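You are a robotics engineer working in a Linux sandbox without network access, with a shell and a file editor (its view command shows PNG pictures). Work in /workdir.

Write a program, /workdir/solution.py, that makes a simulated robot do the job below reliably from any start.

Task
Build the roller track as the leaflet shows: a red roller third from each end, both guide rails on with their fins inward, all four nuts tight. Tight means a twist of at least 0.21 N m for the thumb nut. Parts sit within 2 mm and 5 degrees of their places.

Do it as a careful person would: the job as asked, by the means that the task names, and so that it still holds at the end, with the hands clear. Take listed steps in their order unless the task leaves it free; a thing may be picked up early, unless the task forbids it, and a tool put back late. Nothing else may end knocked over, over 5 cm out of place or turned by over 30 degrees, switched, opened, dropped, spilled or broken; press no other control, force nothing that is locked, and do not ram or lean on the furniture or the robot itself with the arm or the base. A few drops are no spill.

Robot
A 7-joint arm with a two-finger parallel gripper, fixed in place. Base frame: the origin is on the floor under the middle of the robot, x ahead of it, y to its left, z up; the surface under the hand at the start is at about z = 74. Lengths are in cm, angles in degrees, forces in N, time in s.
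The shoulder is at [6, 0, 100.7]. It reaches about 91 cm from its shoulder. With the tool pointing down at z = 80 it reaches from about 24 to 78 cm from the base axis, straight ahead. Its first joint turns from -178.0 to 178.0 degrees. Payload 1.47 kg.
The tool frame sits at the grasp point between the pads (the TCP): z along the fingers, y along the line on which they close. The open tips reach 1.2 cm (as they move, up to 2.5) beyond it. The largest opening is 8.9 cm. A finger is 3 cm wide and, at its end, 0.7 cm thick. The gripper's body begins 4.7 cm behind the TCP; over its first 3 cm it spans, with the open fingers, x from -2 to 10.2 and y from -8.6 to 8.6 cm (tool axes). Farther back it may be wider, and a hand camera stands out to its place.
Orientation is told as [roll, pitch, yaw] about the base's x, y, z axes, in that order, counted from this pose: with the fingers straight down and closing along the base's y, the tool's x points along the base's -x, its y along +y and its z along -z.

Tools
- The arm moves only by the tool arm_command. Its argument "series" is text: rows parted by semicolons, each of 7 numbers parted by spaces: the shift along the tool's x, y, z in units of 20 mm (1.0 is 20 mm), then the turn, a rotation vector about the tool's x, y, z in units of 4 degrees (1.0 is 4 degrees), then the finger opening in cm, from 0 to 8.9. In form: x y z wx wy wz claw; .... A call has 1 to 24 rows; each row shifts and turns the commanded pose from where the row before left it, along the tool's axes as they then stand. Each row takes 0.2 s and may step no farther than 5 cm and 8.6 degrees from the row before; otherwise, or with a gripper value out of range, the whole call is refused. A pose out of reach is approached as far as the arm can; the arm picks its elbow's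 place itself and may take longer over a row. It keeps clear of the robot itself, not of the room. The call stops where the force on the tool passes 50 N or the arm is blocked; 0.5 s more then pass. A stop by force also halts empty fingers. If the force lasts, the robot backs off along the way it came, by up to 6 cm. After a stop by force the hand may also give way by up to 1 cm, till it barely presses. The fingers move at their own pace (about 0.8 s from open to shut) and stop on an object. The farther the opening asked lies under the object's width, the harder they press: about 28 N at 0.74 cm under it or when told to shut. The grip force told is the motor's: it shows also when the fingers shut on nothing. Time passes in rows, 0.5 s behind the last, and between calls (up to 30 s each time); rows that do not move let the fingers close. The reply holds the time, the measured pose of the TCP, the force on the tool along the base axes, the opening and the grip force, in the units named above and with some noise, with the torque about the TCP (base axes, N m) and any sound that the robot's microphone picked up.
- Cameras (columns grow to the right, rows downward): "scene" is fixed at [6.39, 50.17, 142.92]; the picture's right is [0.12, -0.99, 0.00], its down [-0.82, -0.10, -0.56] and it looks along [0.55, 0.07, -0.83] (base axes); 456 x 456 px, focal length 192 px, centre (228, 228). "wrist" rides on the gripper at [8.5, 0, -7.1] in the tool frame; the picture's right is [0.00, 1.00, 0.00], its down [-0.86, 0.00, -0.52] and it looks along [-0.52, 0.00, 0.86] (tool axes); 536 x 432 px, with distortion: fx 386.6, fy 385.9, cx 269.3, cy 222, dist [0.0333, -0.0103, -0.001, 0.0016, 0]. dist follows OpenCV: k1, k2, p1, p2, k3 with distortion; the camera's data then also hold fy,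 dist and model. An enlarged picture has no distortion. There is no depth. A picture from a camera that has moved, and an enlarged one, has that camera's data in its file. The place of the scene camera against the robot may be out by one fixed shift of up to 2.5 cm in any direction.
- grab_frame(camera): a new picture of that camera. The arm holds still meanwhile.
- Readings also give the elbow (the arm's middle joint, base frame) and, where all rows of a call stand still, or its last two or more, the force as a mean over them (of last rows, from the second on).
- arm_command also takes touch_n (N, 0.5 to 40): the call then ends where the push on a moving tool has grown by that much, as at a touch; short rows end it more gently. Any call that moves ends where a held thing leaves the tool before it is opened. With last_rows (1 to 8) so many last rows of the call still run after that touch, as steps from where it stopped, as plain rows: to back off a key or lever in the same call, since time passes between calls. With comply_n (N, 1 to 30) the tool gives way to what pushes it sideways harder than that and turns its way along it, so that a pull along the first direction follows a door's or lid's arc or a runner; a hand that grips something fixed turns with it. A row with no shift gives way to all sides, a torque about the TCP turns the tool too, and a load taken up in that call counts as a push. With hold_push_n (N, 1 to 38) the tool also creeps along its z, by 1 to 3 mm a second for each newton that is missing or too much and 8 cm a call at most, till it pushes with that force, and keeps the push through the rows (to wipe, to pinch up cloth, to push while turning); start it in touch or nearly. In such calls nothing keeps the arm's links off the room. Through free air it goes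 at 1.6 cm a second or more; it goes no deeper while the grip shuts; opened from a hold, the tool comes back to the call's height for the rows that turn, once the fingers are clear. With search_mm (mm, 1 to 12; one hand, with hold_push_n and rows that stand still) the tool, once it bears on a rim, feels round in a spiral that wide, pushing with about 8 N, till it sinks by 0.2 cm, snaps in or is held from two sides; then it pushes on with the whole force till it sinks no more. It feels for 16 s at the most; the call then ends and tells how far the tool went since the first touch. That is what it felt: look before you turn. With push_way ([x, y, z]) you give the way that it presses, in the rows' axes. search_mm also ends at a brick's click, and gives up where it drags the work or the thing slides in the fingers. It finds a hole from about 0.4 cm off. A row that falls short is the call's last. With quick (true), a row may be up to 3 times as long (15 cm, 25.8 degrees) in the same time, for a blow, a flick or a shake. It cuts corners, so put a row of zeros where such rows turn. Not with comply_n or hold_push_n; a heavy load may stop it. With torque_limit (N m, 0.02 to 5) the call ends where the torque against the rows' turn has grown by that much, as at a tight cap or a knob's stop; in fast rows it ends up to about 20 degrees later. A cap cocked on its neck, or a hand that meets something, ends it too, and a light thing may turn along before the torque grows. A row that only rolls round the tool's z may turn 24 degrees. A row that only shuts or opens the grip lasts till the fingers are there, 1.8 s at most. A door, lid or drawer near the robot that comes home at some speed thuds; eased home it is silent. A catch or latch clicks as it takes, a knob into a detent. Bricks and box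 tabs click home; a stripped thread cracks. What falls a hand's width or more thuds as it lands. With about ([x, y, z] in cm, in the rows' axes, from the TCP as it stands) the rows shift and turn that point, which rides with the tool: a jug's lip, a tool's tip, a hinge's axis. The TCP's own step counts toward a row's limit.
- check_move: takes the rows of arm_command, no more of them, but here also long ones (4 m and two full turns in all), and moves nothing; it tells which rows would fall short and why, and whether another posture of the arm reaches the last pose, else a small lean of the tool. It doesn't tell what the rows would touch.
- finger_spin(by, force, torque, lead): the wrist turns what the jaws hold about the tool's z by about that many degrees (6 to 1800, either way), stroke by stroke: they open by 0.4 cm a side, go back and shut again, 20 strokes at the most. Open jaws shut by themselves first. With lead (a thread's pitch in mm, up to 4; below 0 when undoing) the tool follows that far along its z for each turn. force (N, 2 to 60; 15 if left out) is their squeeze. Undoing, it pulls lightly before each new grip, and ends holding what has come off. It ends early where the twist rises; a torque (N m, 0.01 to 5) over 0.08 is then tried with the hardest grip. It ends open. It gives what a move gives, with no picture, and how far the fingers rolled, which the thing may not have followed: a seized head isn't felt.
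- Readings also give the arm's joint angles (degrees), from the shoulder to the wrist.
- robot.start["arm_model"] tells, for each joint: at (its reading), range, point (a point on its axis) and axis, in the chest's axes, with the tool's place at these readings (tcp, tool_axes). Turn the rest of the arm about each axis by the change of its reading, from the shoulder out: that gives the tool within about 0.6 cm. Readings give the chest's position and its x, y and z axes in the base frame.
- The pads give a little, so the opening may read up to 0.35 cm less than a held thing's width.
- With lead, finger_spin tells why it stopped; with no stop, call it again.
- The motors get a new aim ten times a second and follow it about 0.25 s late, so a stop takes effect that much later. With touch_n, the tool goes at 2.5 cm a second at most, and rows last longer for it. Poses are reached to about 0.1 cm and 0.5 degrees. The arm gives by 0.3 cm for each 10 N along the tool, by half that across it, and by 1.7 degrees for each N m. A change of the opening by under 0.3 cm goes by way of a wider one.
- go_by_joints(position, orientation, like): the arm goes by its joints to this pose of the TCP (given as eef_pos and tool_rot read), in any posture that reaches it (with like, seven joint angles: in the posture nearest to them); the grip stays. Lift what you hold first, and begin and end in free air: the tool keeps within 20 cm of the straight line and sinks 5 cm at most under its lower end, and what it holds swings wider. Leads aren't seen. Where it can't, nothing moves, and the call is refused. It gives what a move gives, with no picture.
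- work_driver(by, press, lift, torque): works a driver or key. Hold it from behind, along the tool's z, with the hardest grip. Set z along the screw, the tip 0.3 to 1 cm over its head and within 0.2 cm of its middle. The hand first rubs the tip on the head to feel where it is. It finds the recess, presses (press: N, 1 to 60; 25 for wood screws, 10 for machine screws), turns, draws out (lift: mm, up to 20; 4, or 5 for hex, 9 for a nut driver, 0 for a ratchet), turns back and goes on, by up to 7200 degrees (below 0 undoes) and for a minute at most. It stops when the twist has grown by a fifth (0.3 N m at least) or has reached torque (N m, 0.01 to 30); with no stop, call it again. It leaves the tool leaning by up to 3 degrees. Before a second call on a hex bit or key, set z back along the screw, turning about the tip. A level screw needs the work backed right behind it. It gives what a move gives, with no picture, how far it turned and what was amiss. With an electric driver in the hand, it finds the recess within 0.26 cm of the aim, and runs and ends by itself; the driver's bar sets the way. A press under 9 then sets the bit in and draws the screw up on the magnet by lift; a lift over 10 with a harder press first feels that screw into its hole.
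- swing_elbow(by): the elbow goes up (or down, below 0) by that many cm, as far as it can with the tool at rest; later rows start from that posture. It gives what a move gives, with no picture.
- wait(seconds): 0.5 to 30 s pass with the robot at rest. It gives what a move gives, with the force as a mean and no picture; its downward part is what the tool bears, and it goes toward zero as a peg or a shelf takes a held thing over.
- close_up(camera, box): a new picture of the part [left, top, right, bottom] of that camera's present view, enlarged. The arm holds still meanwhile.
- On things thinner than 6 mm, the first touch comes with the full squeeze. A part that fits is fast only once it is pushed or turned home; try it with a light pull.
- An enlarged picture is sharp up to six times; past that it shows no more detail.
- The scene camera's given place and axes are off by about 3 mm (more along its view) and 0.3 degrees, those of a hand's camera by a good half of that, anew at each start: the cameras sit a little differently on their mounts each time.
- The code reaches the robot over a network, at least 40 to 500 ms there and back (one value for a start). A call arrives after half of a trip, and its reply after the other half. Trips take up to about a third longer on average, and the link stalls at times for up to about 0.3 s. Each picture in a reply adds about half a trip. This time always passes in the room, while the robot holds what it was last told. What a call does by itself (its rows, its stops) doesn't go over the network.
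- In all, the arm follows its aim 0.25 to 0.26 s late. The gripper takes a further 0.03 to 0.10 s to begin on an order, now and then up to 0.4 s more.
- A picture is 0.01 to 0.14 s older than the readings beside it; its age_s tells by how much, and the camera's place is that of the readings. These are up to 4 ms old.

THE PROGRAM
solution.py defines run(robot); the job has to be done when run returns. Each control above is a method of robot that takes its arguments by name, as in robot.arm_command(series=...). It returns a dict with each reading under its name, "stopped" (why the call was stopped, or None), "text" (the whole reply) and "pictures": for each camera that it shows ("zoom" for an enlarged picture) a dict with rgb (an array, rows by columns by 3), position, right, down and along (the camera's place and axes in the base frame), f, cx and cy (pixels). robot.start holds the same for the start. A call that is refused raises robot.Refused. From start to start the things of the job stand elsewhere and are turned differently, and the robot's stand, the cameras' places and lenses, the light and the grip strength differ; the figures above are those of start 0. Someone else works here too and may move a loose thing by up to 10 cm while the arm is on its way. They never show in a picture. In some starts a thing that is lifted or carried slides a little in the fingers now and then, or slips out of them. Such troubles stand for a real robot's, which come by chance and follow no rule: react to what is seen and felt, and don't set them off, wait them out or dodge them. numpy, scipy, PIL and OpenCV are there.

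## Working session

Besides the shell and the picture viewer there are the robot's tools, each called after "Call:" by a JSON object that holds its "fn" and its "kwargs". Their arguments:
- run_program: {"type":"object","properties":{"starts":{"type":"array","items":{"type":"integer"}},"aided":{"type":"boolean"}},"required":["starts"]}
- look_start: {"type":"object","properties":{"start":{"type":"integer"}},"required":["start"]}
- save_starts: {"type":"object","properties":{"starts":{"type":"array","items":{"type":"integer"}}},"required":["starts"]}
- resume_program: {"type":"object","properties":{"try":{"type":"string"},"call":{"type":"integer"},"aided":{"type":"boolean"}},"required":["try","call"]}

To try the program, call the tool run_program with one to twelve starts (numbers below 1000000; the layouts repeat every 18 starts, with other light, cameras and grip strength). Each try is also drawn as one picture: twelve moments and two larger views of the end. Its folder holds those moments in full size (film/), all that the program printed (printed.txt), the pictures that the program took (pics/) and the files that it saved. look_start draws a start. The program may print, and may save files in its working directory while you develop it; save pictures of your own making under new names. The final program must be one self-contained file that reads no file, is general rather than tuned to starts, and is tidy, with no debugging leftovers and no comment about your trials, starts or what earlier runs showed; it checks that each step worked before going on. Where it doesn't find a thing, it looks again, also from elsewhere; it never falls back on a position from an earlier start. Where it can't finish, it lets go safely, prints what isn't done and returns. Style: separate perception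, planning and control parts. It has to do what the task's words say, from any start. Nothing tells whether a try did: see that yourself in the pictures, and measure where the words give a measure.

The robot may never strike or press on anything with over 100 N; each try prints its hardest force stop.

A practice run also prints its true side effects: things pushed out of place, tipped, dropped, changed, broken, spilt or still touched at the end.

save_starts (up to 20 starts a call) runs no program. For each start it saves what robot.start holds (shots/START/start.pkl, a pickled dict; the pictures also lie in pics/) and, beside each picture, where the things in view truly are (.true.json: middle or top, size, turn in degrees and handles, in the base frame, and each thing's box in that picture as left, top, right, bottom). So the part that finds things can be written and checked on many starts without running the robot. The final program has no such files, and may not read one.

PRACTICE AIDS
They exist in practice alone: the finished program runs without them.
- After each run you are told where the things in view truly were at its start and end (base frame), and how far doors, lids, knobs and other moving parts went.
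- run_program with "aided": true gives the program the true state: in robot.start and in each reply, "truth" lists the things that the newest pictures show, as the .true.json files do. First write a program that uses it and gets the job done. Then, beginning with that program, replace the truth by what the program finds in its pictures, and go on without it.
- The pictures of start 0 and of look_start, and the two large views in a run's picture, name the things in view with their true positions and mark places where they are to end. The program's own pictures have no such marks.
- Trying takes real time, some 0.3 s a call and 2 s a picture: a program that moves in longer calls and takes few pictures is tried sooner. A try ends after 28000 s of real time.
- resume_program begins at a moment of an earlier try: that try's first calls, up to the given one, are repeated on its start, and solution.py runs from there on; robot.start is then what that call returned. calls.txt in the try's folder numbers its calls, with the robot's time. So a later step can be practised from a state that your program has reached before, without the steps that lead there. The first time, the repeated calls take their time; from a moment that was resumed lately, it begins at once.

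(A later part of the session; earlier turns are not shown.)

```bash
cd /workdir/dev; sed -n 341,660p src/p2b_parts.py
```

```text
    """A part's pose in the tool's axes once the fingers have closed on it, given the one before."""
    way = held[1, :3] * kind.pinched
    way /= np.linalg.norm(way)
    pivot = apply(inverse(held), PADS[:3, 3])
    pivot -= way * (way @ (pivot - kind.core))
    rotation = Rotation.from_rotvec(np.cross(held[:3, :3] @ way, (0, 1, 0))).as_matrix() @ held[:3, :3]
    return pose(PADS[:3, 3] - rotation @ pivot, rotation)


def fit_held(kind, view, held):
    """Where the view shows a part in the tool's axes, given where it was; None if it is not there."""
    pads, reaches = view.tool @ PADS, (20, 10, 5, 2, 1.5)

    def guesses(pitches):
        return [pads @ pose((x, 0, 0), turn("y", pitch)) @ inverse(PADS) @ held
                for x, pitch in product((0, -0.7, 0.7), pitches)]

    placement, fit = fit_part(kind, [view], guesses([0]), np.multiply(kind.play, LEVEL), reaches, pads)
    REC.note('held', kind.name, (inverse(view.tool) @ placement)[:3, 3], 'was', held[:3, 3], 'sup', fit.support)  #DEV
    if kind is not NUT:
        slid, better = fit_part(kind, [view], guesses([0, -8, 8]), kind.play, reaches, pads)
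        REC.note('   free', (inverse(view.tool) @ slid)[:3, 3], 'rot', rotation_vector((inverse(view.tool) @ slid)[:3, :3] @ held[:3, :3].T), 'sup', better.support, 'dev', deviation(kind, slid, placement))  #DEV
        if deviation(kind, slid, placement) > 0.45 or fit.support < better.support - 0.2:
            placement, fit = slid, better
    return squared_up(kind, inverse(view.tool) @ placement) if fit.support > 0.55 else None


def seen_in_place(place, views):
    """Whether the views show the right part at the place; they tell its height less well than the rest."""
    kind = place.kind
    placement, fit = fit_part(kind, views, [place.pose], np.multiply(kind.spread, 0.2), (6, 3, 1.5))
    off = np.abs(apply(placement, kind.ends) - apply(place.pose, kind.ends)).max(axis=0)
    REC.note('check', place.name, len(views), 'sup', fit.support, 'off', off, kind.coloured(views[-1], placement))  #DEV
    return fit.support > 0.5 and np.all(off < (0.35, 0.35, 0.75)) and kind.coloured(views[-1], placement)


def share_shown(kind, view, placement):
    return view.shows(apply(placement, kind.edges(view, placement).points)).mean()


def sharpness(kind, view, placement):
    """The share of the outline in view that stands out strongly, as a shadow's does not."""
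    points, *_, shown = find_edges(view, kind.image(view), kind.edges(view, placement), placement, view.camera, 2.5,
                                   0.7 * kind.contrast, kind.alike)
    return len(points) / max(shown, 1)


def overlap(view, a, b):
    """The share of the pixels of two parts that they have in common."""
    first, second = (view.mask([apply(part.pose, solid) for solid in part.kind.solids], 0) for part in (a, b))
    return np.sum(first & second) / max(1, np.sum(first | second))


def deviation(kind, a, b):
    """How far apart two poses put a part, at the most; a roller may be either way round."""
    ends, others = apply(a, kind.ends), apply(b, kind.ends)
    ways = (others, others[::-1]) if kind in ROLLERS else (others,)
    return min(np.linalg.norm(ends - way, axis=1).max() for way in ways)


def find_leaflet(views, frame):
    """The pose of the leaflet that stands behind the frame, if the first view shows its foot."""
    guesses = [rough @ pose(-np.array(LEAFLET.centre)) for rough in search(LEAFLET, views[0], frame[2, 3])
               if apply(inverse(frame), rough[:3, 3])[1] > WALL_OUTER + 4 and rough[:3, 1] @ frame[:3, 1] > 0.5]
    if not guesses:
        return None
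    placement, fit = fit_part(LEAFLET, views, [guesses[0] @ pose((x, 0, 0)) for x in (-4, -2, 0, 2, 4)])
    return placement if fit.support > 0.4 else None


def bench_tint(views, frame):
    """The tint of the bare bench, as the strip in front of the frame has it."""
    strip = apply(frame, box(range(-12, 13), (-10, -11, -12, -13), (0,)))
    return np.median(np.concatenate([view.values(view.tint(), strip)[view.shows(strip)] for view in views]))


def free_bench(view, part, scene):
    """A function that tells how far points on the bench are from the nearest thing but the frame and this part."""
    plan = Plan.under([view], scene.bench, 0.15, limit=40)
    image, shown = plan.redraw(view, np.log(cv2.GaussianBlur(view.rgb, (0, 0), 1.0) + 12))
    slope = np.hypot(cv2.Sobel(image, -1, 1, 0), cv2.Sobel(image, -1, 0, 1)).max(axis=2) / (8 * plan.cell)
    bare = shown & (slope < 0.45) & (np.abs(plan.redraw(view, view.tint())[0] - scene.tint) < 0.05)
    own = plan.redraw(view, view.mask([apply(part.pose, solid) for solid in part.kind.solids + part.kind.covers], 3))[0]
    own = cv2.dilate(own, cv2.getStructuringElement(cv2.MORPH_ELLIPSE, (11, 11) if part.kind is NUT else (7, 7))) > 0
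    room = cv2.distanceTransform(np.uint8(bare | own | scene.over_frame(plan.points, 0.6)), cv2.DIST_L2, 5) * plan.cell

    def distance(points):
        return cv2.remap(room, np.float32((points[None, :, :2] - plan.low) / plan.cell), None, cv2.INTER_LINEAR)[0]

    return distance


# ---- Rollers that have fallen onto the frame ---------------------------------

def resting_rollers(frame, seats, yaws):
    """The middles and directions with which a roller can lie on or by the frame, and on rollers seated at these x."""
    grid = box(np.arange(-80, 81) * SLOT_PITCH / 10, np.arange(-28, 29) * 0.4, np.radians(yaws))
    ways = np.c_[np.cos(grid[:, 2]), np.sin(grid[:, 2])]
    runs = np.array([0.8, 2, 3, 4, 4.8, 5.6, 6.0, 6.4], np.float32)
    radii = np.where(runs > ROLLER_HALF_BODY, PIN_RADIUS, ROLLER_RADIUS)
    in_slot = np.where(runs > ROLLER_HALF_BODY, SEAT_Z, FRAME_TOP + PIN_RADIUS)

    def axis_heights(end):
        x, y = grid[:, :1] + end * runs * ways[:, :1], np.abs(grid[:, 1:2] + end * runs * ways[:, 1:])
        slotted = (np.abs(wrap(x - SLOT_X[0], SLOT_PITCH)) < SLOT_HALF_MOUTH) & (np.abs(x) < SLOT_X[-1] + 1)
        heights = np.select([(np.abs(x) > FRAME_HALF_LENGTH) | (y > WALL_OUTER), y < COMB_INNER, slotted & (y < WALL_INNER)],
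                            [radii, FRAME_FLOOR + radii, in_slot], FRAME_TOP + radii)
        for seat in seats:
            rise = ((radii + ROLLER_RADIUS) ** 2 - (x - seat) ** 2) * (y < ROLLER_HALF_BODY)
            heights = np.maximum(heights, (rise > 0) * (SEAT_Z + np.sqrt(rise.clip(0))))
        return np.float32(heights)

    back, front = axis_heights(-1)[:, :, None], axis_heights(1)[:, None, :]
    slopes = (front - back) / (runs[:, None] + runs)
    levels = (back + slopes * runs[:, None]).reshape(len(grid), -1)
    directions = np.c_[ways, slopes.reshape(len(grid), -1)[np.arange(len(grid)), levels.argmax(axis=1)]]
    directions /= np.linalg.norm(directions, axis=1, keepdims=True)
    return apply(frame, np.c_[grid[:, :2], levels.max(axis=1)]), directions @ frame[:3, :3].T


def roller_pose(middle, direction):
    return pose(middle, turn("z", heading(direction)) @ turn("y", -np.degrees(np.arcsin(direction[2]))))


def along_rollers(view, image, middles, directions, spots):
    """The image at spots that are given by their distances along and across each roller; 0 where it is not seen."""
    across = np.cross(directions, view.camera[:3, 3] - middles)
    across /= np.linalg.norm(across, axis=1, keepdims=True)
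    values = []
    for run, offset in spots:
        pixels = np.round(view.project(middles + run * directions + offset * across)).astype(int)
        values.append(np.where(view.sees(pixels), image[pixels[:, 1] % view.height, pixels[:, 0] % view.width], np.nan))
    return np.array(values)


def pins_shown(view, middles, directions):
    """How many ends of each roller show a pin, as a spot that is paler than what lies on both sides of it."""
    image, count = cv2.GaussianBlur(view.darkness(), (0, 0), 0.8), 0
    for end in (-1, 1):
        pin, *beside = along_rollers(view, image, middles, directions, [(6.05 * end, offset) for offset in (0, -0.6, 0.6)])
        count += np.nan_to_num(np.tanh(4 * (np.min(beside, axis=0) - pin))).clip(0)
    return count


def outlined_roller(kind, views, frame, seats):
    """The pose of a roller on or by the frame, other than the seated ones, whose outline or pins all the views show."""
    middles, directions = resting_rollers(frame, seats, range(0, 180, 3))
    sides, ends = list(product(np.linspace(-5.2, 5.2, 6), (-1, 1))), list(product((-1, 1), (-0.3, 0.3)))
    inner = [(run, 0.53 * side) for run, side in sides] + [(5.2 * end, offset) for end, offset in ends]
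    outer = [(run, 0.9 * side) for run, side in sides] + [(6.2 * end, offset) for end, offset in ends]
    scores = 0
    for view in views:
        image = cv2.GaussianBlur(kind.image(view), (0, 0), 0.8)
        steps = np.subtract(*(along_rollers(view, image, middles, directions, spots) for spots in (inner, outer)))
        scores += np.nansum(np.tanh(2 * steps / kind.contrast), axis=0)
        scores += 4 * pins_shown(view, middles, directions)
    scores /= len(inner) * len(views)
    for seat in seats:
        local = apply(inverse(frame), middles) - (seat, 0, SEAT_Z)
        scores[(np.abs(local) < (0.5, 1.0, 0.5)).all(axis=1) & (np.abs(directions @ frame[:3, 0]) < 0.08)] = 0
    for _ in range(4):
        best = scores.argmax()
        guess = roller_pose(middles[best], directions[best])
        placement, fit = fit_part(kind, views, [guess], np.multiply(kind.spread, 0.4), (4, 2.5, 1.5))
        REC.note('outlined', apply(inverse(frame), placement[:3, 3]), heading(placement[:3, 0]) - heading(frame[:3, 0]), tilt(placement), 'score', scores[best], 'sup', fit.support, 'dev', deviation(kind, guess, placement), [kind.coloured(view, placement) for view in views])  #DEV
        if fit.support > (0.6 if scores[best] > 0.88 else 0.84) and deviation(kind, guess, placement) < 1 \
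                and kind.coloured(views[0], placement) \
                and all(deviation(kind, frame @ flat_pose(seat, 0, SEAT_Z, 90), placement) > 1.2 for seat in seats):
            return placement
        scores[np.linalg.norm(np.cross(middles - middles[best], directions[best]), axis=1) < 0.9] = 0
    return None


def covering_roller(views, frame, seats):
    """The pose of a black roller that lies on the seated ones, where it only shows by the pale teeth that it hides."""
    middles, directions = resting_rollers(frame, seats, [90])
    spots = list(product(np.linspace(-5.6, 5.6, 57), (-0.5, -0.25, 0, 0.25, 0.5)))
    scores = 0
    for view in views:
        tops = cv2.erode(view.mask([apply(frame, top) for top in frame_tops()], 0), np.ones((3, 3), np.uint8))
        green = view.rgb[..., 1]
        black = view.rgb.max(axis=2) < 0.5 * np.median(green[(tops > 0) & (view.fingers == 0)])
        scores += np.nansum(along_rollers(view, np.where(black, 1.0 * tops, -0.5), middles, directions, spots), axis=0)
    best = scores.argmax()
    REC.note('covering', apply(inverse(frame), middles[best]), directions[best, 2], scores[best])  #DEV
    return roller_pose(middles[best], directions[best]) if scores[best] > 5 else None


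def fallen_roller(kind, views, scene):
    """A roller that lies on the frame outside the filled places, if the views show one."""
    seats = [apply(inverse(scene.frame), place.pose[:3, 3])[0] for place in scene.filled if place.kind in ROLLERS]
    placement = outlined_roller(kind, views, scene.frame, seats)
    if placement is None and kind is BLACK_ROLLER:
        placement = covering_roller(views, scene.frame, seats)
    return None if placement is None else Part(kind, placement, 1.0)


# ---- What is known of the bench ----------------------------------------------

class Scene:
    """The frame, the leaflet, the loose parts where they were last seen, and the places that are filled."""

    def __init__(self, frame):
        self.frame, self.bench = frame, frame[2, 3]
        self.leaflet = self.tint = None
        self.parts, self.filled = [], []

    def walls(self, top=FRAME_TOP):
        return [Block(self.frame, (-FRAME_HALF_LENGTH, FRAME_HALF_LENGTH), (side * COMB_INNER, side * WALL_OUTER), (0, top))
                for side in (-1, 1)]

    def board(self):
        return [] if self.leaflet is None else LEAFLET.blocks(self.leaflet)

    def screens(self):
        return self.walls(FRAME_TOP - 0.2) + self.board()

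    def obstacles(self, but=None):
        return self.board() + self.work(but)

    def work(self, but=None):
        blocks = self.walls()
        blocks += [Block(self.frame, (x, x), (y, y), (0, STUD_TOP - 0.3), 0.3)
                   for x in (-STUD_X, STUD_X) for y in (-STUD_Y, STUD_Y)]
        blocks.append(Block(self.frame, (-FRAME_HALF_LENGTH, FRAME_HALF_LENGTH), (-COMB_INNER, COMB_INNER), (0, FRAME_FLOOR)))
        for thing in self.parts + self.filled:
            if thing is not but:
                blocks += thing.kind.blocks(thing.pose)
        return blocks

    def over_frame(self, points, margin=0.0):
        local = np.abs(apply(inverse(self.frame), points))
        return (local[..., 0] < FRAME_HALF_LENGTH + margin) & (local[..., 1] < WALL_OUTER + margin)

    def in_wall(self, point):
        return any(wall.distance(point) < 0 for wall in self.walls())

    def loose(self, kind):
        return [part for part in self.parts if part.kind is kind]

    def forget(self, part):
        self.parts = [other for other in self.parts if other is not part]

    def replace(self, part, placement):
        self.forget(part)
        self.parts.append(part._replace(pose=placement))
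        return self.parts[-1]

    def has(self, place):
        return any(other is place for other in self.filled)

    def vacate(self, place):
        self.filled = [other for other in self.filled if other is not place]

    def update(self, view, kinds):
        """Takes in what the view shows of these kinds, and drops what it ought to show but does not."""
        self.parts = [part for part in self.parts if part.kind in kinds]
        for kind in kinds:
            for old in self.loose(kind):
                if share_shown(kind, view, old.pose) > 0.9:
                    self.forget(old)
            for new in self._sightings(kind, view):
                twins = [old for old in self.loose(kind) if self._coincide(old, new) or overlap(view, old, new) > 0.7]
                if all(old.sureness <= new.sureness + 0.1 for old in twins) \
                        and not any(self._in_line(place, new, view) for place in self.filled if place.kind is kind):
                    for old in twins:
                        self.forget(old)
                    self.parts.append(new)

    @staticmethod
    def _coincide(a, b, shifts=((0, 0, 0),), margin=0.4):
        """Whether two parts lie the same way, with the middle of b, shifted by one of the shifts, in a."""
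        middles = apply(b.pose, b.kind.centre) + shifts
        return abs(a.pose[:3, 0] @ b.pose[:3, 0]) > 0.97 * (a.kind is not NUT) \
            and min(block.distance(middles).min() for block in a.kind.blocks(a.pose)) < margin

    def _in_line(self, place, part, view):
        """Whether what was taken for a loose part is the one at the place, at a height that was misjudged."""
        ray = apply(part.pose, part.kind.centre) - view.camera[:3, 3]
        return self._coincide(place, part, np.outer(np.linspace(-4, 4, 81), ray / np.linalg.norm(ray)), 0.0)

    def _guesses(self, kind, view, rough, rotations):
        """Poses in line with a rough one, on the bench or in a rest, and on the frame where that is in line too."""
        eye, guesses = view.camera[:3, 3], []
        for rotation, floor in product(rotations, (self.bench, self.bench + kind.perch_z)):
            rotation = rough[:3, :3] @ rotation
            height = apply(kind.resting(np.r_[0, 0, floor], rotation), kind.centre)[2]
            height = max(height, self.bench + kind.rest_z)
            middle = eye + (rough[:3, 3] - eye) * (height - eye[2]) / (rough[2, 3] - eye[2])
            if not self.in_wall(middle) if floor == self.bench else self.over_frame(middle, 1.0):
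                guesses += [kind.centred(middle, rotation) @ pose((slide, 0, 0)) for slide in kind.slides]
        return [guess for guess in guesses if share_shown(kind, view, guess) > 0.3]

    def _sightings(self, kind, view):
        """The parts of a kind that the view shows: most lie level, but one that has fallen may lie anyhow."""
        upright = [turn("z", yaw) for yaw in kind.turns]
        spread = np.multiply(kind.spread, (1, 1, 0.1 if kind is NUT else 1, 1, 1, 1))
        for rough in search(kind, view, self.bench):
            guesses = self._guesses(kind, view, rough, upright)
            if not guesses:
                continue
            placement, fit = fit_part(kind, [view], guesses, spread * LEVEL)
            if kind in ROLLERS and not kind.coloured(view, placement):
                continue
            for upsets in ([], kind.upsets) if kind is RAIL else (kind.upsets,):
                if fit.support > 0.85 and kind.genuine(view, placement):
                    break
                fitter = sharpest_fit if kind is NUT else fit_part
                other, better = fitter(kind, [view], guesses + self._guesses(kind, view, rough, upsets), spread)
                needed = max(0.8, fit.support + 0.1) if kind is NUT else fit.support - 0.02
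                if better.support > needed and abs(other[2, 3] - self.bench - 3) < 4:
                    placement, fit = other, better
            shown, sharp = share_shown(kind, view, placement), sharpness(kind, view, placement)
            if kind is NUT and tilt(placement) > 20:
                clear = shown > 0.9 and sharp > (0.84 if self.over_frame(placement[:3, 3], 1.0) else 0.72)
            else:
                clear = shown > 0.4 and min(fit.support, sharp + 0.1) > (kind if shown > 0.9 else Kind).clarity
            if clear and kind.coloured(view, placement) and kind.genuine(view, placement):
                yield Part(kind, placement, shown * sharp)
```

```bash
cd /workdir/dev; cat src/p3_plan.py
```

```text
# =============================================================================
# Planning
# =============================================================================

SHOULDER = np.array([6.0, 0.0, 100.7])
WRIST_BACK, WRIST_ASIDE = 24.7, 7.6        # from the TCP to the wrist's middle joint
UPPER_ARM, FOREARM, FOREARM_KINK = 29.8, 35.1, 12.75
SAFE_HEIGHT = 10.5                 # of the TCP above the bench, at which the fingers clear all the work
CLUTTER_HEIGHT = 2.4               # of rests and loose parts
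LEANS = range(-20, 61, 5)          # of the hand at the bench; beyond these the camera or the wrist would touch
MOST_TWIST = 135                   # of the hand against the arm

FLOOR_GAP = 0.25                   # fingertips above what lies under them
FIN_GRIP_X = 8.0                   # near enough to the rail's end for the camera to see the hole
MOST_REPEATS = 3                   # of a grasp that does not work
RIGHTING_LEANS = (48, 41, 34)      # of the hand that lets go of a fallen rail, which then tips onto its plate

Grasp = namedtuple("Grasp", "tool opening cost release", defaults=[None])
Grasp.__doc__ = "How to take a part; `release` is the hand's lean to put it down with, if it cannot go on to its place."
Drag = namedtuple("Drag", "tool shift")


def places(frame):
    """The places to fill, stage by stage, in the leaflet's order."""
    def slots(kind, indices):
        return [Place(kind, frame @ flat_pose(SLOT_X[i], 0, SEAT_Z, 90), f"{kind.name} in slot {i + 1}") for i in indices]

    sides = {"near": -1, "far": 1}
    black = sorted(set(range(len(SLOT_X))) - set(RED_SLOTS), key=lambda i: abs(SLOT_X[i]))
    return [slots(RED_ROLLER, RED_SLOTS), slots(BLACK_ROLLER, black),
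            [Place(RAIL, frame @ flat_pose(0, side * STUD_Y, FRAME_TOP, 90 + 90 * side), f"{name} guide rail")
             for name, side in sides.items()],
            [Place(NUT, frame @ flat_pose(end * STUD_X, side * STUD_Y, FRAME_TOP + RAIL_THICKNESS, 0), f"{name} {hand} nut")
             for name, side in sides.items() for hand, end in (("left", -1), ("right", 1))]]


# ---- What the arm can do -----------------------------------------------------

def hand_rotation(camera_heading, lean=0.0):
    """The hand with its camera on the side of that heading, and its fingers leaning out towards it."""
    return turn("z", camera_heading + 180) @ turn("y", lean) @ HAND_DOWN


def bearing(point):
    return heading(point[:2] - SHOULDER[:2])


def lean_of(tool):
    return 180 - tilt(tool)


def twist(tool):
    """How far the camera's side of the hand is turned from pointing away from the robot."""
    return wrap(heading(tool[:3, 0]) - bearing(tool[:3, 3]))


def strain(tool):
    """A cost for the arm's posture: high with the wrist straight, infinite out of reach or with the wrist too low."""
    along = tool[:3, 2]
    wrist = tool[:3, 3] - WRIST_BACK * along - SHOULDER
    aside = wrist - along * (wrist @ along)
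    wrist = wrist - WRIST_ASIDE * aside / np.linalg.norm(aside)
    stretch = np.linalg.norm(wrist)
    hanging = lean_of(tool) > 52 and abs(twist(tool)) < 28 and tool[2, 3] < BENCH_Z + SAFE_HEIGHT
    if not 14 < stretch < 63.3 or abs(twist(tool)) > MOST_TWIST or hanging:
        return np.inf
    droop = np.degrees(np.arccos((FOREARM ** 2 + stretch ** 2 - UPPER_ARM ** 2) / (2 * FOREARM * stretch))
                       - np.arcsin(wrist[2] / stretch)) + FOREARM_KINK
    forearm = turn("z", heading(wrist)) @ turn("y", droop)[:, 0]
    bend = np.degrees(np.arccos(np.clip(forearm @ along, -1, 1)))
    return max(0, 20 - bend) / 20 + (twist(tool) / 180) ** 2 + max(0, lean_of(tool) - 45) * max(0, 65 - abs(twist(tool))) / 400


def upright_posture(azimuth):
    return [azimuth, -20, 0, 120, 0, 50, 0]


def filled_box(solid, step):
    low, high = solid.min(axis=0), solid.max(axis=0)
    return box(*(np.linspace(a, b, int(np.ceil((b - a) / step)) + 1) for a, b in zip(low, high)))


@lru_cache(maxsize=None)
def hand_points(gap):
    """Points that fill the fingers, and points that fill the rest of the hand with its camera."""
    half = max(5.5, 4.15 + gap / 2)
    body = [box((-2, 2), (-half, half), (-4.7, -8)), box((-2, 10.2), (-5, 5), (-4.7, -12)),
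            box((-4.5, 4.5), (-6, 6), (-8, -26))]
    return (np.vstack([filled_box(solid, 0.5) for solid in finger_solids(gap)]),
            np.vstack([filled_box(solid, 2.0) for solid in body]))


def room(points, blocks):
    """The least distance between the points and the blocks."""
    middle = points.mean(axis=0)
    radius = np.linalg.norm(points - middle, axis=1).max()
    return min([block.distance(points).min() for block in blocks if block.distance(middle) < radius + 3], default=3.0)


def hand_room(tool, gap, blocks):
    fingers, body = (apply(tool, points) for points in hand_points(gap))
    return min(room(fingers, blocks), room(body, blocks) - 0.8)


def turning(start, goal):
    """How far the hand turns round the upright between two poses, by the way that does not wind up the wrist."""
    return twist(goal) - twist(start) + bearing(goal[:3, 3]) - bearing(start[:3, 3])


def route(start, goal, gap, scene):
    """Poses that lead to the goal above the work, clear of the leaflet, and without winding up the wrist."""
    safe = scene.bench + SAFE_HEIGHT
    first, last = (raised(end, max(0, safe - end[2, 3])) for end in (start, goal))
    shares = np.linspace(0, 1, 9)[1:-1]
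    clearances = [hand_room(between(first, last, share), gap, scene.board()) for share in shares]
    ends = min(hand_room(end, gap, scene.board()) for end in (first, last))
    if abs(turning(start, goal)) < 150 and min(clearances) > min(ends - 0.2, 1.5):
        return [first, last, goal]
    above = np.r_[scene.frame[:2, 3], max(first[2, 3], last[2, 3])]
    return [first, pose(above, hand_rotation(bearing(above) + (twist(start) + twist(goal)) / 2)), last, goal]


def level_path(start, goal, corners):
    """Poses, a short step apart, that lead by way of the corners from one pose to above the other."""
    spots = np.array([start[:3, 3], *corners, goal[:3, 3]])
    runs = np.cumsum(np.r_[0, np.linalg.norm(np.diff(spots[:, :2], axis=0), axis=1) + 1e-6])
    spin = turning(start, goal)
    unturned = swung(goal, -spin)
    angle = abs(spin) + np.linalg.norm(rotation_vector(start[:3, :3].T @ unturned[:3, :3]))
    return [pose([np.interp(share * runs[-1], runs, spots[:, axis]) for axis in (0, 1)] + [start[2, 3]],
                 swung(between(start, unturned, share), share * spin)[:3, :3])
            for share in np.linspace(0, 1, int(max(runs[-1] / 2, angle / 5)) + 2)]


def carrying_route(start, goal, kind, held, scene):
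    """Poses that take a part to above the goal, low over what lies under it, and a nut round the rollers."""
    corners = apply(scene.frame, box((-19, 19), (-11.5, 11.5), (0,)))
    detours = [[], [scene.frame[:3, 3]], [apply(scene.frame, (0, -9, 0))]]
    if kind is NUT:
        detours += [[corner] for corner in corners] + list(permutations(corners, 2))
    load = apply(held, filled_box(np.vstack(kind.solids + kind.covers), 1.0))

    def board_room(tool):
        tool = raised(tool, 3)
        return min(hand_room(tool, kind.width, scene.board()), room(apply(tool, load), scene.board()))

    def cost(path):
        exposure = sum(scene.over_frame(tool[:3, 3]) for tool in path) if kind is NUT else 0
        return len(path) + 3 * exposure + 1000 * max(0, needed - min(map(board_room, path[1::2])))

    needed = min(1.7, board_room(start), board_room(goal)) - 0.4
    path = min((level_path(start, goal, detour) for detour in detours), key=cost)
    points = np.vstack([load, *(filled_box(solid, 1.0) for solid in finger_solids(kind.width)), hand_points(kind.width)[1]])
    blocks, lifts = scene.work(), []
    for tool in path:
        placed = apply(tool, points)
        placed = placed[placed[:, 2] < placed[:, 2].min() + 6]
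        tops = np.max([block.top_near(placed, 1.5) for block in blocks], axis=0).clip(scene.bench + CLUTTER_HEIGHT)
        lifts.append(np.max(tops + kind.headroom - placed[:, 2]))
    path = [raised(tool, max(lifts[max(0, index - 1):index + 2])) for index, tool in enumerate(path)]
    return path[:1] + path


# ---- Where to look from ------------------------------------------------------

def camera_aimed_at(point, distance, rotation, mount):
    """The tool pose that puts the point in the middle of the picture."""
    return pose(point - rotation @ apply(mount, (0, 0, distance)), rotation)


def survey_pose(azimuth, radius=47, lean=38):
    return pose(SHOULDER + turn("z", azimuth) @ (radius, 0, 12), hand_rotation(azimuth, lean))


def viewpoint(point, distance, mount, scene, lean=22, swing=0):
    """A pose that shows the point from about that distance, lean and side, as the arm and the leaflet allow."""
    def cost(option):
        tool, other_lean = option
        return strain(tool) + abs(other_lean - lean) / 60 + max(0, 2 - hand_room(tool, OPEN, scene.board()))

    options = [(camera_aimed_at(point, distance, hand_rotation(bearing(point) + swing, other), mount), other)
               for other in range(-8, 65, 6)]
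    return min(options, key=cost)[0]


def side_viewpoints(part, mount, scene):
    """Two poses that show a part closely from sides as far apart as the arm and the leaflet allow."""
    middle, tools = apply(part.pose, part.kind.centre), []
    for side in (-1, 1):
        options = (camera_aimed_at(middle, 0.7 * part.kind.viewing_distance, hand_rotation(bearing(middle) + side * swing, lean), mount)
                   for lean, swing in product((0, 20, 40, 55), (80, 55, 30)))
        tools += [tool for tool in options if strain(tool) < np.inf and hand_room(tool, OPEN, scene.obstacles()) > 1][:1]
    return tools


def margin_viewpoints(frame, mount):
    """Poses that show the bench behind the frame and in front of it."""
    return [camera_aimed_at(apply(frame, (0, y, 0)), 38, hand_rotation(heading(frame[:3, 1]), lean), mount)
            for y, lean in ((12, 30), (-8, 15))]


def frame_viewpoints(frame, mount):
    """Poses that show the frame from sides far enough apart to tell the error of the camera's mount."""
    ahead = heading(frame[:3, 1])
    return [camera_aimed_at(apply(frame, (x, y, FRAME_TOP)), distance, hand_rotation(ahead + swing, lean), mount)
            for x, y, swing, lean, distance in ((0, 3, 0, 25, 32), (0, 3, 80, 0, 28), (-11, 3, 0, 0, 18),
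                                                (11, 3, 0, 0, 18), (0, 3, -80, 0, 28))]


def inspection_viewpoints(frame, mount):
    """Poses that show what lies on the frame: from above, from both ends and from behind."""
    ahead = heading(frame[:3, 1])
    return [camera_aimed_at(apply(frame, (x, y, FRAME_TOP)), distance, hand_rotation(ahead + swing, lean), mount)
            for x, y, swing, lean, distance in ((0, -1.5, 0, 25, 36), (-2, 0, 80, 0, 34), (0, -3, 0, -8, 27),
                                                (2, 0, -80, 0, 34))]


def lookouts(frame):
    """Poses that show the bench round the frame: first the likely places, then nearer and wider ones."""
    middle = bearing(frame[:3, 3])
    return ([survey_pose(middle + swing) for swing in (0, 34, -34)]
            + [survey_pose(middle + swing, 42, 5) for swing in (-40, 0, 40)]
            + [survey_pose(middle + swing, 58, 30) for swing in (45, 15, -15, -45)])


def overview(frame, mount):
    """A pose that shows all the places."""
    return camera_aimed_at(apply(frame, (0, -1.5, FRAME_TOP)), 36, hand_rotation(heading(frame[:3, 1]), 25), mount)


def mismatch(part, place):
    """How far the part would have to be turned round the upright."""
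    return abs(wrap(heading(part.pose[:3, 0]) - heading(place.pose[:3, 0])))


def troubles(part, failed):
    """How many of the failed tool poses were at this part."""
    return sum(part.kind.blocks(part.pose)[0].distance((tool @ PADS)[:3, 3]) < 2 for tool in failed)


def choose_part(place, scene, failed):
    """A part that lies on the work, or else one that suits the place, is surely seen and has given no trouble."""
    def cost(part):
        if part.kind is NUT:
            effort = spacing(part.pose, place.pose)
        elif part.kind is RAIL:
            effort = mismatch(part, place) / 6 + 60 * (tilt(part.pose) > 35) - 25 * (part.pose[2, 3] - scene.bench)
        else:
            ends = apply(inverse(scene.frame), [part.pose[:3, 3], place.pose[:3, 3]])[:, 0]
            effort = spacing(part.pose, scene.frame) + 30 * (ends.prod() < 0)
        effort -= 100 * scene.over_frame(part.pose[:3, 3])
        return effort + (40 if part.kind is RAIL else 100) * (1 - part.sureness) + 20 * troubles(part, failed)

    return min(scene.loose(place.kind), key=cost, default=None)


# ---- How to take hold --------------------------------------------------------

def above_floor(tool, gap, floor):
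    """The pose, raised if need be till its fingers end at the height `floor`."""
    return raised(tool, max(0, floor - apply(tool, finger_corners(gap))[:, 2].min()))


def finger_corners(gap):
    return np.vstack(finger_solids(gap))


def at_tip(point, rotation, x=0.0):
    """The tool pose that brings the end of the shut fingers, `x` off their middle, to the point."""
    return pose(point - rotation @ (x, 0, TIP), rotation)


def along_part(part, end):
    """The hand upright over the part, with its camera towards that end."""
    return part.pose[:3, :3] @ hand_rotation(90 - 90 * end)


def roller_grasps(part, scene):
    for end, shift, lean, opening, depth in product((1, -1), (0, 1.5, -1.5, 3, -3), (0, 15, 30), (2.4, 1.9), (0.6, 0.3, 0.15)):
        rotation = along_part(part, end) @ turn("y", lean)
        tool = at_tip(apply(part.pose, (end * shift, 0, -depth)), rotation)
        cost = abs(shift) / 2 + lean / 10 + (2.4 - opening) + 5 * (0.6 - depth)
        yield Grasp(above_floor(tool, opening, scene.bench + 0.15), opening, cost)


def rail_grasps(part, scene):
    return chain(fin_grasps(part) if tilt(part.pose) < 60 else (), plate_grasps(part) if tilt(part.pose) > 35 else ())


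def fin_grasps(part):
    for end, lean, play in product((1, -1), (0, 6, -6, 12, -12, 18, -18), (0.6, 0.3)):
        opening = FIN_THICKNESS + 2 * play + round(1.6 * abs(np.sin(np.radians(lean))), 1)
        spot = apply(part.pose, (end * FIN_GRIP_X, FIN_Y, RAIL_THICKNESS + FLOOR_GAP))
        tool = at_tip(spot, along_part(part, end) @ turn("x", lean))
        yield Grasp(above_floor(tool, opening, spot[2]), opening, abs(lean) / 6 + 0.6 - play)


def plate_grasps(part):
    """A rail that has fallen over is taken by the upper edge of its plate; on the fin's side only its ends are bare."""
    up = np.sign(part.pose[2, 1])
    edge, runs = (RAIL_FRONT, (-13.4, 13.4)) if up > 0 else (RAIL_BACK, (0, -6, 6, -13.4, 13.4))
    for run, end, lean, play in product(runs, (1, -1), range(-42, 43, 6), (0.5, 0.3)):
        rotation = part.pose[:3, :3] @ turn("x", -90 * up) @ hand_rotation(90 - 90 * end) @ turn("x", lean)
        tool = at_tip(apply(part.pose, (run, edge - up * 0.65, RAIL_THICKNESS / 2)) + 0.65 * rotation[:, 2], rotation)
        opening = RAIL_THICKNESS + 2 * play + round(1.3 * abs(np.sin(np.radians(lean))), 1)
        cost = 6 + abs(run) / 10 + (lean / 20) ** 2 + (lean_of(tool) / 25) ** 2 + 0.5 - play
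        yield Grasp(above_floor(tool, opening, RAIL.underside(part.pose) + FLOOR_GAP), opening, cost, RIGHTING_LEANS[0])


@lru_cache(maxsize=None)
def nut_pinch(*states):
    """Where in the tool's axes to have a nut's head, and how far inside the pads that is.

    The states are pairs of the hand's lean and the nut's slant, at which the fingers must clear what the nut rests on.
    """
    xs, depths = np.linspace(-FINGER_HALF_WIDTH, FINGER_HALF_WIDTH, 61), []
    for lean, slant in states:
        height = -NUT.underside(NUT.centred(np.zeros(3), turn("y", slant))) - (FLOOR_GAP if slant == lean == 0 else 0.16)
        corner = (FINGER_HALF_WIDTH + np.sign(lean) * xs) * abs(np.sin(np.radians(lean)))
        depths.append((height - corner) / np.cos(np.radians(lean)))
    depths = np.min(depths, axis=0)
    holds = np.minimum(depths, FINGER_HALF_WIDTH - np.abs(xs))
    best = np.argmax(holds - 0.01 * np.abs(xs))
    return np.array([xs[best], 0, TIP - depths[best]]), holds[best]


def nut_moves(slant, sense):
    """Leans at which to take and to release a nut, with the slant that this leaves and a cost.

    Leaning the hand farther out turns the nut towards upright if `sense` is 1, and away from it if that is -1.  An
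    upside-down nut goes on its edge first.  A nut that is let go nearly upright or on edge falls the rest of the way.
    """
    for lean, (goal, slack) in product(LEANS, ((0, 20), (90, 10), (180, 0))):
        release = int(np.clip(lean + sense * (slant - goal), LEANS[0], LEANS[-1]))
        left = slant - sense * (release - lean)
        if goal < slant + 45 and abs(left - goal) <= slack:
            yield lean, release, left, 3 + goal / 6 + (abs(lean) + abs(release)) / 16 + abs(left - goal) / 8


def nut_grasps(part, scene):
    middle, slant = apply(part.pose, NUT_HEAD), int(round(tilt(part.pose)))
    if slant % 180:
        ways = [(heading(part.pose[:3, 2]), 1), (heading(part.pose[:3, 2]) + 180, -1)]
    else:
        ways = [(bearing(middle) + swing, -1) for swing in range(-120, 121, 10)]
    for way, sense in ways:
        for lean, release, left, cost in nut_moves(slant, sense):
            head, hold = nut_pinch((lean, slant), (release, left))
            rotation = hand_rotation(way, lean)
            if slant == lean == 0:
                cost, release = 0, None
            for play in (0.55, 0.3) * int(hold > 0.1):
                yield Grasp(pose(middle - rotation @ head, rotation), 2 * (NUT_RADIUS + play),
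                            cost + (0.55 - play) + 4 * max(0, 0.5 - hold), release)


GRASPS = {RED_ROLLER: roller_grasps, BLACK_ROLLER: roller_grasps, RAIL: rail_grasps, NUT: nut_grasps}


def hover(tool, scene):
    return raised(tool, max(6.0, scene.bench + SAFE_HEIGHT - tool[2, 3]))


def bench_room(tool, gap, bare, scene):
    """The room on the bench round the part of the fingers that is as low as loose things are."""
    fingers = apply(tool, hand_points(gap)[0])
    return bare(fingers[fingers[:, 2] < max(scene.bench + 2, fingers[:, 2].min() + 0.1)]).min()


def choose_grasp(part, scene, blocks, bare=None, failed=(), least=0.1):
    """The easiest grasp with room for the hand, unlike the failed ones.

    `bare` tells the room on the bench.  It can be misled by marks and shadows, so it rules a grasp out only where the
    part has given trouble.
    """
    best, wary = Grasp(None, None, np.inf), least > 0.1 or troubles(part, failed)
    for grasp in sorted(GRASPS[part.kind](part, scene), key=lambda grasp: grasp.cost):
        if grasp.cost >= best.cost:
            break
        repeats = sum((grasp.tool[:3, 1] @ tool[:3, 1]) ** 2 for tool in failed if spacing(tool, grasp.tool) < 1.2)
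        cost = grasp.cost + strain(grasp.tool) + strain(hover(grasp.tool, scene)) + 2 * repeats
        if cost >= best.cost or repeats > MOST_REPEATS - 0.5:
            continue
        space = hand_room(grasp.tool, grasp.opening, blocks)
        seen = space if bare is None or space < least else min(space, bench_room(grasp.tool, grasp.opening, bare, scene))
        cost += 3 * max(0, 0.7 - seen)
        if cost < best.cost and (seen if wary else space) >= least:
            best = grasp._replace(cost=cost)
    return best if best.tool is not None else None


def pressing_poses(part):
    """Upright poses in which the shut fingers rest on the part: on an upright rail, behind its fin or beyond it."""
    if part.kind is RAIL and tilt(part.pose) > 35:
        spots = [max(box((x,), (RAIL_BACK, RAIL_FRONT), (0, RAIL_THICKNESS)), key=part.pose[2, :3].dot) for x in (0, -4, 4)]
    elif part.kind is RAIL:
        spots = [(x, y, RAIL_THICKNESS) for x, y in ((0, -0.68), (-13.2, 0.3), (13.2, 0.3), (-13.2, 0.9), (13.2, 0.9))]
    else:
        spots = [(0, 0, NUT_HEIGHT if part.kind is NUT else ROLLER_RADIUS)]
    for spot, swing in product(spots, range(0, 360, 180 if part.kind is RAIL else 45)):
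        yield at_tip(apply(part.pose, spot), hand_rotation(heading(part.pose[:3, 0]) + swing))


def choose_drag(part, scene, failed, bare=None):
    """The shortest slide under the fingertips that takes the part to where it can be grasped."""
    blocks = scene.obstacles(but=part)
    body = filled_box(part.kind.solids[0], 0.7)
    spine = np.linspace(*part.kind.ends[[0, -1]], 12)

    def leeway(step):
        placement = shifted(part.pose, step)
        seen = np.inf if bare is None else bare(apply(placement, spine)).min() - part.kind.half_size[1] / 2
        return min(0.35, room(apply(placement, body), blocks), seen)

    tools = [tool for tool in pressing_poses(part)
             if strain(tool) + strain(hover(tool, scene)) < np.inf and hand_room(tool, 0, blocks) > 0.05]
    tools.sort(key=lambda tool: sum(spacing(tool, other) < 1.5 for other in failed))
    for length, swing in product((1, 1.5, 2, 3, 4, 6, 8, 11), (90, -90, 45, -45, 135, -135, 0, 180)):
        shift = turn("z", heading(part.pose[:3, 0]) + swing) @ (length, 0, 0)
        steps = [shift * share for share in np.linspace(0, 1, int(length) + 2)]
        moved = part._replace(pose=shifted(part.pose, shift))
        if min(map(leeway, steps)) < leeway(steps[0]) - 0.05 or not choose_grasp(moved, scene, blocks, bare, failed, 0.6):
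            continue
        for tool in tools:
            if all(hand_room(stop, 0, blocks) > 0.05 and strain(stop) < np.inf
                   for stop in (shifted(tool, step) for step in steps)):
                return Drag(tool, shift)
    return None if bare is None else choose_drag(part, scene, failed)


def brushing_shift(rail, failed):
    """The slide that takes off what lies on a rail: away from its fin first, then to and fro."""
    return turn("z", heading(rail.pose[:3, 0]) + 90 + 180 * troubles(rail, failed)) @ (3.5, 0, 0)


def in_upright_reach(spot, scene):
    beyond = spot + turn("z", bearing(spot)) @ (1.0, 0, 0)
    return strain(hover(at_tip(beyond, hand_rotation(bearing(spot))), scene)) < np.inf


def easier(part, placement, grasp, scene, blocks):
    """Whether a nut that is put down at the pose can then be taken more easily than now by this grasp."""
    spot, slant = np.r_[apply(placement, NUT_HEAD)[:2], scene.bench], 90 * round(tilt(placement) / 90)
    if slant == 0:
        return tilt(part.pose) > 20 or in_upright_reach(spot, scene)
    settled = NUT.resting(spot, turn("z", heading(placement[:3, 2])) @ turn("y", slant))
    following = choose_grasp(part._replace(pose=settled), scene, blocks, least=0.8)
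    return following is not None and following.cost < min(grasp.cost - 2, slant / 6)


def choose_resting_place(part, grasp, scene, bare):
    """The pose in which to put a nut down beside the frame, so that the next grasp is an easier one."""
    blocks, held, options = scene.obstacles(but=part), inverse(grasp.tool) @ part.pose, []
    for x, y in product(range(-24, 25, 3), (-12, 12, 13.5, 15, 17, 19, 21)):
        spot = apply(scene.frame, (x, y, 0))
        space = min(bare(spot[None])[0], room(spot[None] + (0, 0, 0.5), blocks) + 1.5)
        drawback = max(0, 4.5 - space) + (y < 0) + 3 * (not in_upright_reach(spot, scene))
        for swing in range(-120, 121, 15) if space > 2.6 else ():
            placement = NUT.resting(spot, hand_rotation(bearing(spot) + swing, grasp.release) @ held[:3, :3])
            tool = placement @ inverse(held)
            cost = drawback + strain(tool) + strain(hover(tool, scene)) + spacing(tool, grasp.tool) / 20
            options.append((cost, placement, tool))
    for cost, placement, tool in sorted(options, key=lambda option: option[0]):
        if cost < np.inf and hand_room(tool, grasp.opening, blocks) > 1 \
                and bench_room(tool, grasp.opening, bare, scene) > 0.7 and easier(part, placement, grasp, scene, blocks):
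            return placement
    return None


def choose_righting_place(part, grasp, scene):
    """The pose in which to stand a fallen rail on the rollers, leaning towards upright, and the way that it will tip."""
    up, blocks = np.sign(part.pose[2, 1]), scene.obstacles(but=part)
    held = squared_up(FALLEN_RAIL, inverse(grasp.tool) @ part.pose)

    def option(yaw, y, lean):
        along = (scene.frame @ flat_pose(0, 0, 0, yaw))[:3, :3]
        placement = RAIL.resting(apply(scene.frame, (0, y, FRAME_TOP)), along @ turn("x", up * (90 - lean)))
        tool = placement @ inverse(held)
        cost = strain(tool) + strain(hover(tool, scene)) + abs(turning(grasp.tool, tool)) / 90 + abs(y) / 4 + up * lean / 10
        return cost if hand_room(raised(tool, 0.15), grasp.opening, blocks) > 0.1 else np.inf, placement, up * along[:, 1]

    options = (option(*choice) for choice in product((0, 180), (0, -2, 2, -3.5, 3.5), RIGHTING_LEANS))
    cost, placement, way = min(options, key=lambda result: result[0])
    return (placement, way) if cost < np.inf else None


# ---- How to put down ---------------------------------------------------------

def on_stud(part, place):
    """Whether a nut lies level on the place's stud; with the stud in its hole, it looks alike either way up."""
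    return part.kind is NUT and abs(part.pose[2, 2]) > 0.94 and spacing(part.pose, place.pose) < 0.4


def placing_pose(place, held, tool):
    """The tool pose that brings a part, held at `held` in the tool's axes, to the place."""
    if place.kind is NUT:
        rotation = hand_rotation(bearing(place.pose[:3, 3]))
        return pose(place.pose[:3, 3] - rotation @ held[:3, 3], rotation)
    options = [place.pose @ flat_pose(0, 0, 0, yaw) @ inverse(held) for yaw in ((0, 180) if place.kind in ROLLERS else (0,))]
    return min(options, key=lambda option: abs(twist(option)) + 0.01 * abs(twist(option) - twist(tool)))
```

```bash
cd /workdir/dev; cat src/p4_control.py
```

```text
# =============================================================================
# Control
# =============================================================================

SPELL = 1800                       # degrees of turning asked for in one call


class Setback(Exception):
    """A step did not work out; another attempt may."""


class Arm:
    """Moves the hand between poses in the base frame and takes pictures."""

    def __init__(self, robot):
        self.robot = robot
        self.opening = OPEN
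        self.correction = np.eye(4)
        self._read(robot.start)
        self.aim = self.tool.copy()
        self.mount = inverse(self.tool) @ camera_pose(robot.start["pictures"]["wrist"])

    def _call(self, name, **arguments):
        try:
            return getattr(self.robot, name)(**arguments)
        except self.robot.Refused as refusal:
            raise Setback(f"the robot refused a move: {refusal}") from None

    def _read(self, reply):
        self.tool = pose(reply["eef_pos"], turn("xyz", reply["tool_rot"]) @ HAND_DOWN)
        self.gap, self.joints = reply["finger_gap"], reply["joint angles"]
        self.stopped = reply["stopped"]

    def _track(self, reply, aim):
        """Keeps the commanded pose, which the robot does not report, in step with the readings."""
        self._read(reply)
        miss = inverse(aim) @ self.tool
        arrived = not self.stopped and np.linalg.norm(miss[:3, 3]) < 0.8 \
            and np.linalg.norm(rotation_vector(miss[:3, :3])) < 2.0
        self.aim = aim if arrived else self.tool.copy()
        return arrived

    def _rows(self, start, goal, step):
        """Rows along the straight line, each with the pose that it leads to."""
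        shift = goal[:3, 3] - start[:3, 3]
        spin = rotation_vector(start[:3, :3].T @ goal[:3, :3])
        count = int(np.ceil(max(np.linalg.norm(shift) / step, np.linalg.norm(spin) / 8.0, 1e-6)))
        rows, here = [], start
        for _ in range(count):
            move = np.r_[here[:3, :3].T @ shift, spin] / count
            here = here @ small_pose(move)
            rows.append((np.r_[move[:3] / 2, move[3:] / 4, self.opening], here))
        return rows

    def move(self, *goals, opening=None, step=4.0, rest=0, **options):
        """Goes straight from goal to goal, then rests for so many rows; tells whether it got there."""
        if opening is not None:
            self.opening = opening
        rows, here = [], self.aim
        for goal in goals:
            rows += self._rows(here, goal, step)
            here = goal
        rows += self._rows(here, here, step) * rest
        for first in range(0, len(rows), 24):
            batch = rows[first:first + 24]
            series = "; ".join(" ".join(f"{number:.5f}" for number in row) for row, _ in batch)
            if not self._track(self._call("arm_command", series=series, **options), batch[-1][1]):
                return False
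        return True

    def settle(self, goal, points=((0, 0, 0),), tolerance=0.05):
        """Goes to the goal and corrects the aim till these points of the tool are level with their places."""
        arrived = self.move(goal, step=2.0, rest=1, touch_n=10)
        for attempt in range(8):
            misses = apply(goal, points) - apply(self.tool, points)
            if not arrived or np.linalg.norm(misses[:, :2], axis=1).max() < tolerance * (1 + attempt / 8):
                break
            spin = rotation_vector(self.tool[:3, :3].T @ goal[:3, :3])
            arrived = self.move(shifted(self.aim, 0.6 * (goal[:3, 3] - self.tool[:3, 3]))
                                @ small_pose(np.r_[0, 0, 0, 0.6 * spin * (np.abs(spin) > 0.12)]), rest=1)
        return arrived

    def lower(self, depth, push, step=0.15):
        """Goes down by that much, or till it pushes that hard; tells whether it touched."""
        return not self.move(raised(self.aim, -depth), step=step, touch_n=push)

    def slide(self, shift, push):
        """Moves along a surface while pressing on it."""
        self.move(shifted(self.aim, shift), step=0.25, hold_push_n=push)
        self.aim = self.tool.copy()

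    def wring(self, held, degrees, push):
        """Turns the load round its upright while pressing it down."""
        load, shares = self.aim @ held, np.linspace(0, 1, int(abs(degrees) / 7.5) + 2)[1:]
        self.move(*(swung(load, share * degrees) @ inverse(held) for share in shares), hold_push_n=push)
        self.aim = self.tool.copy()

    def tug(self):
        """Pulls the load up lightly; tells whether something holds it back."""
        return not self.move(raised(self.aim, 0.7), step=0.1, touch_n=6)

    def grip(self, opening):
        self.move(self.aim, opening=opening)

    def wait(self, seconds=0.5):
        self._read(self._call("wait", seconds=seconds))

    def holds(self, kind):
        return self.opening == 0 and abs(self.gap - kind.width) < 0.3

    def screw(self, torque):
        """Turns what is between the fingers for a spell; tells the twist at which that ended early, or else 0."""
        self._read(self._call("finger_spin", by=SPELL, torque=torque, lead=THREAD_PITCH_MM))
        self.aim, self.opening = self.tool.copy(), max(self.gap, 2 * NUT_RADIUS + 0.8)
        slipped = re.search(r"(\d+\.\d+) N m", self.stopped or "")
        return float(slipped[1]) if slipped else torque * ("torque asked" in (self.stopped or ""))

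    def swing(self, goal):
        """Goes to the goal by the joints, with the elbow up."""
        angles = Rotation.from_matrix(goal[:3, :3] @ HAND_DOWN).as_euler("xyz", degrees=True)
        posture = upright_posture(bearing(goal[:3, 3]))
        try:
            reply = self._call("go_by_joints", position=goal[:3, 3].tolist(), orientation=angles.tolist(), like=posture)
        except Setback:
            return self.move(goal)
        return self._track(reply, goal)

    def look(self):
        picture = self._call("grab_frame", camera="wrist")["pictures"]["wrist"]
        return View(picture, camera_pose(picture) @ self.correction, self.tool, self.gap)
```

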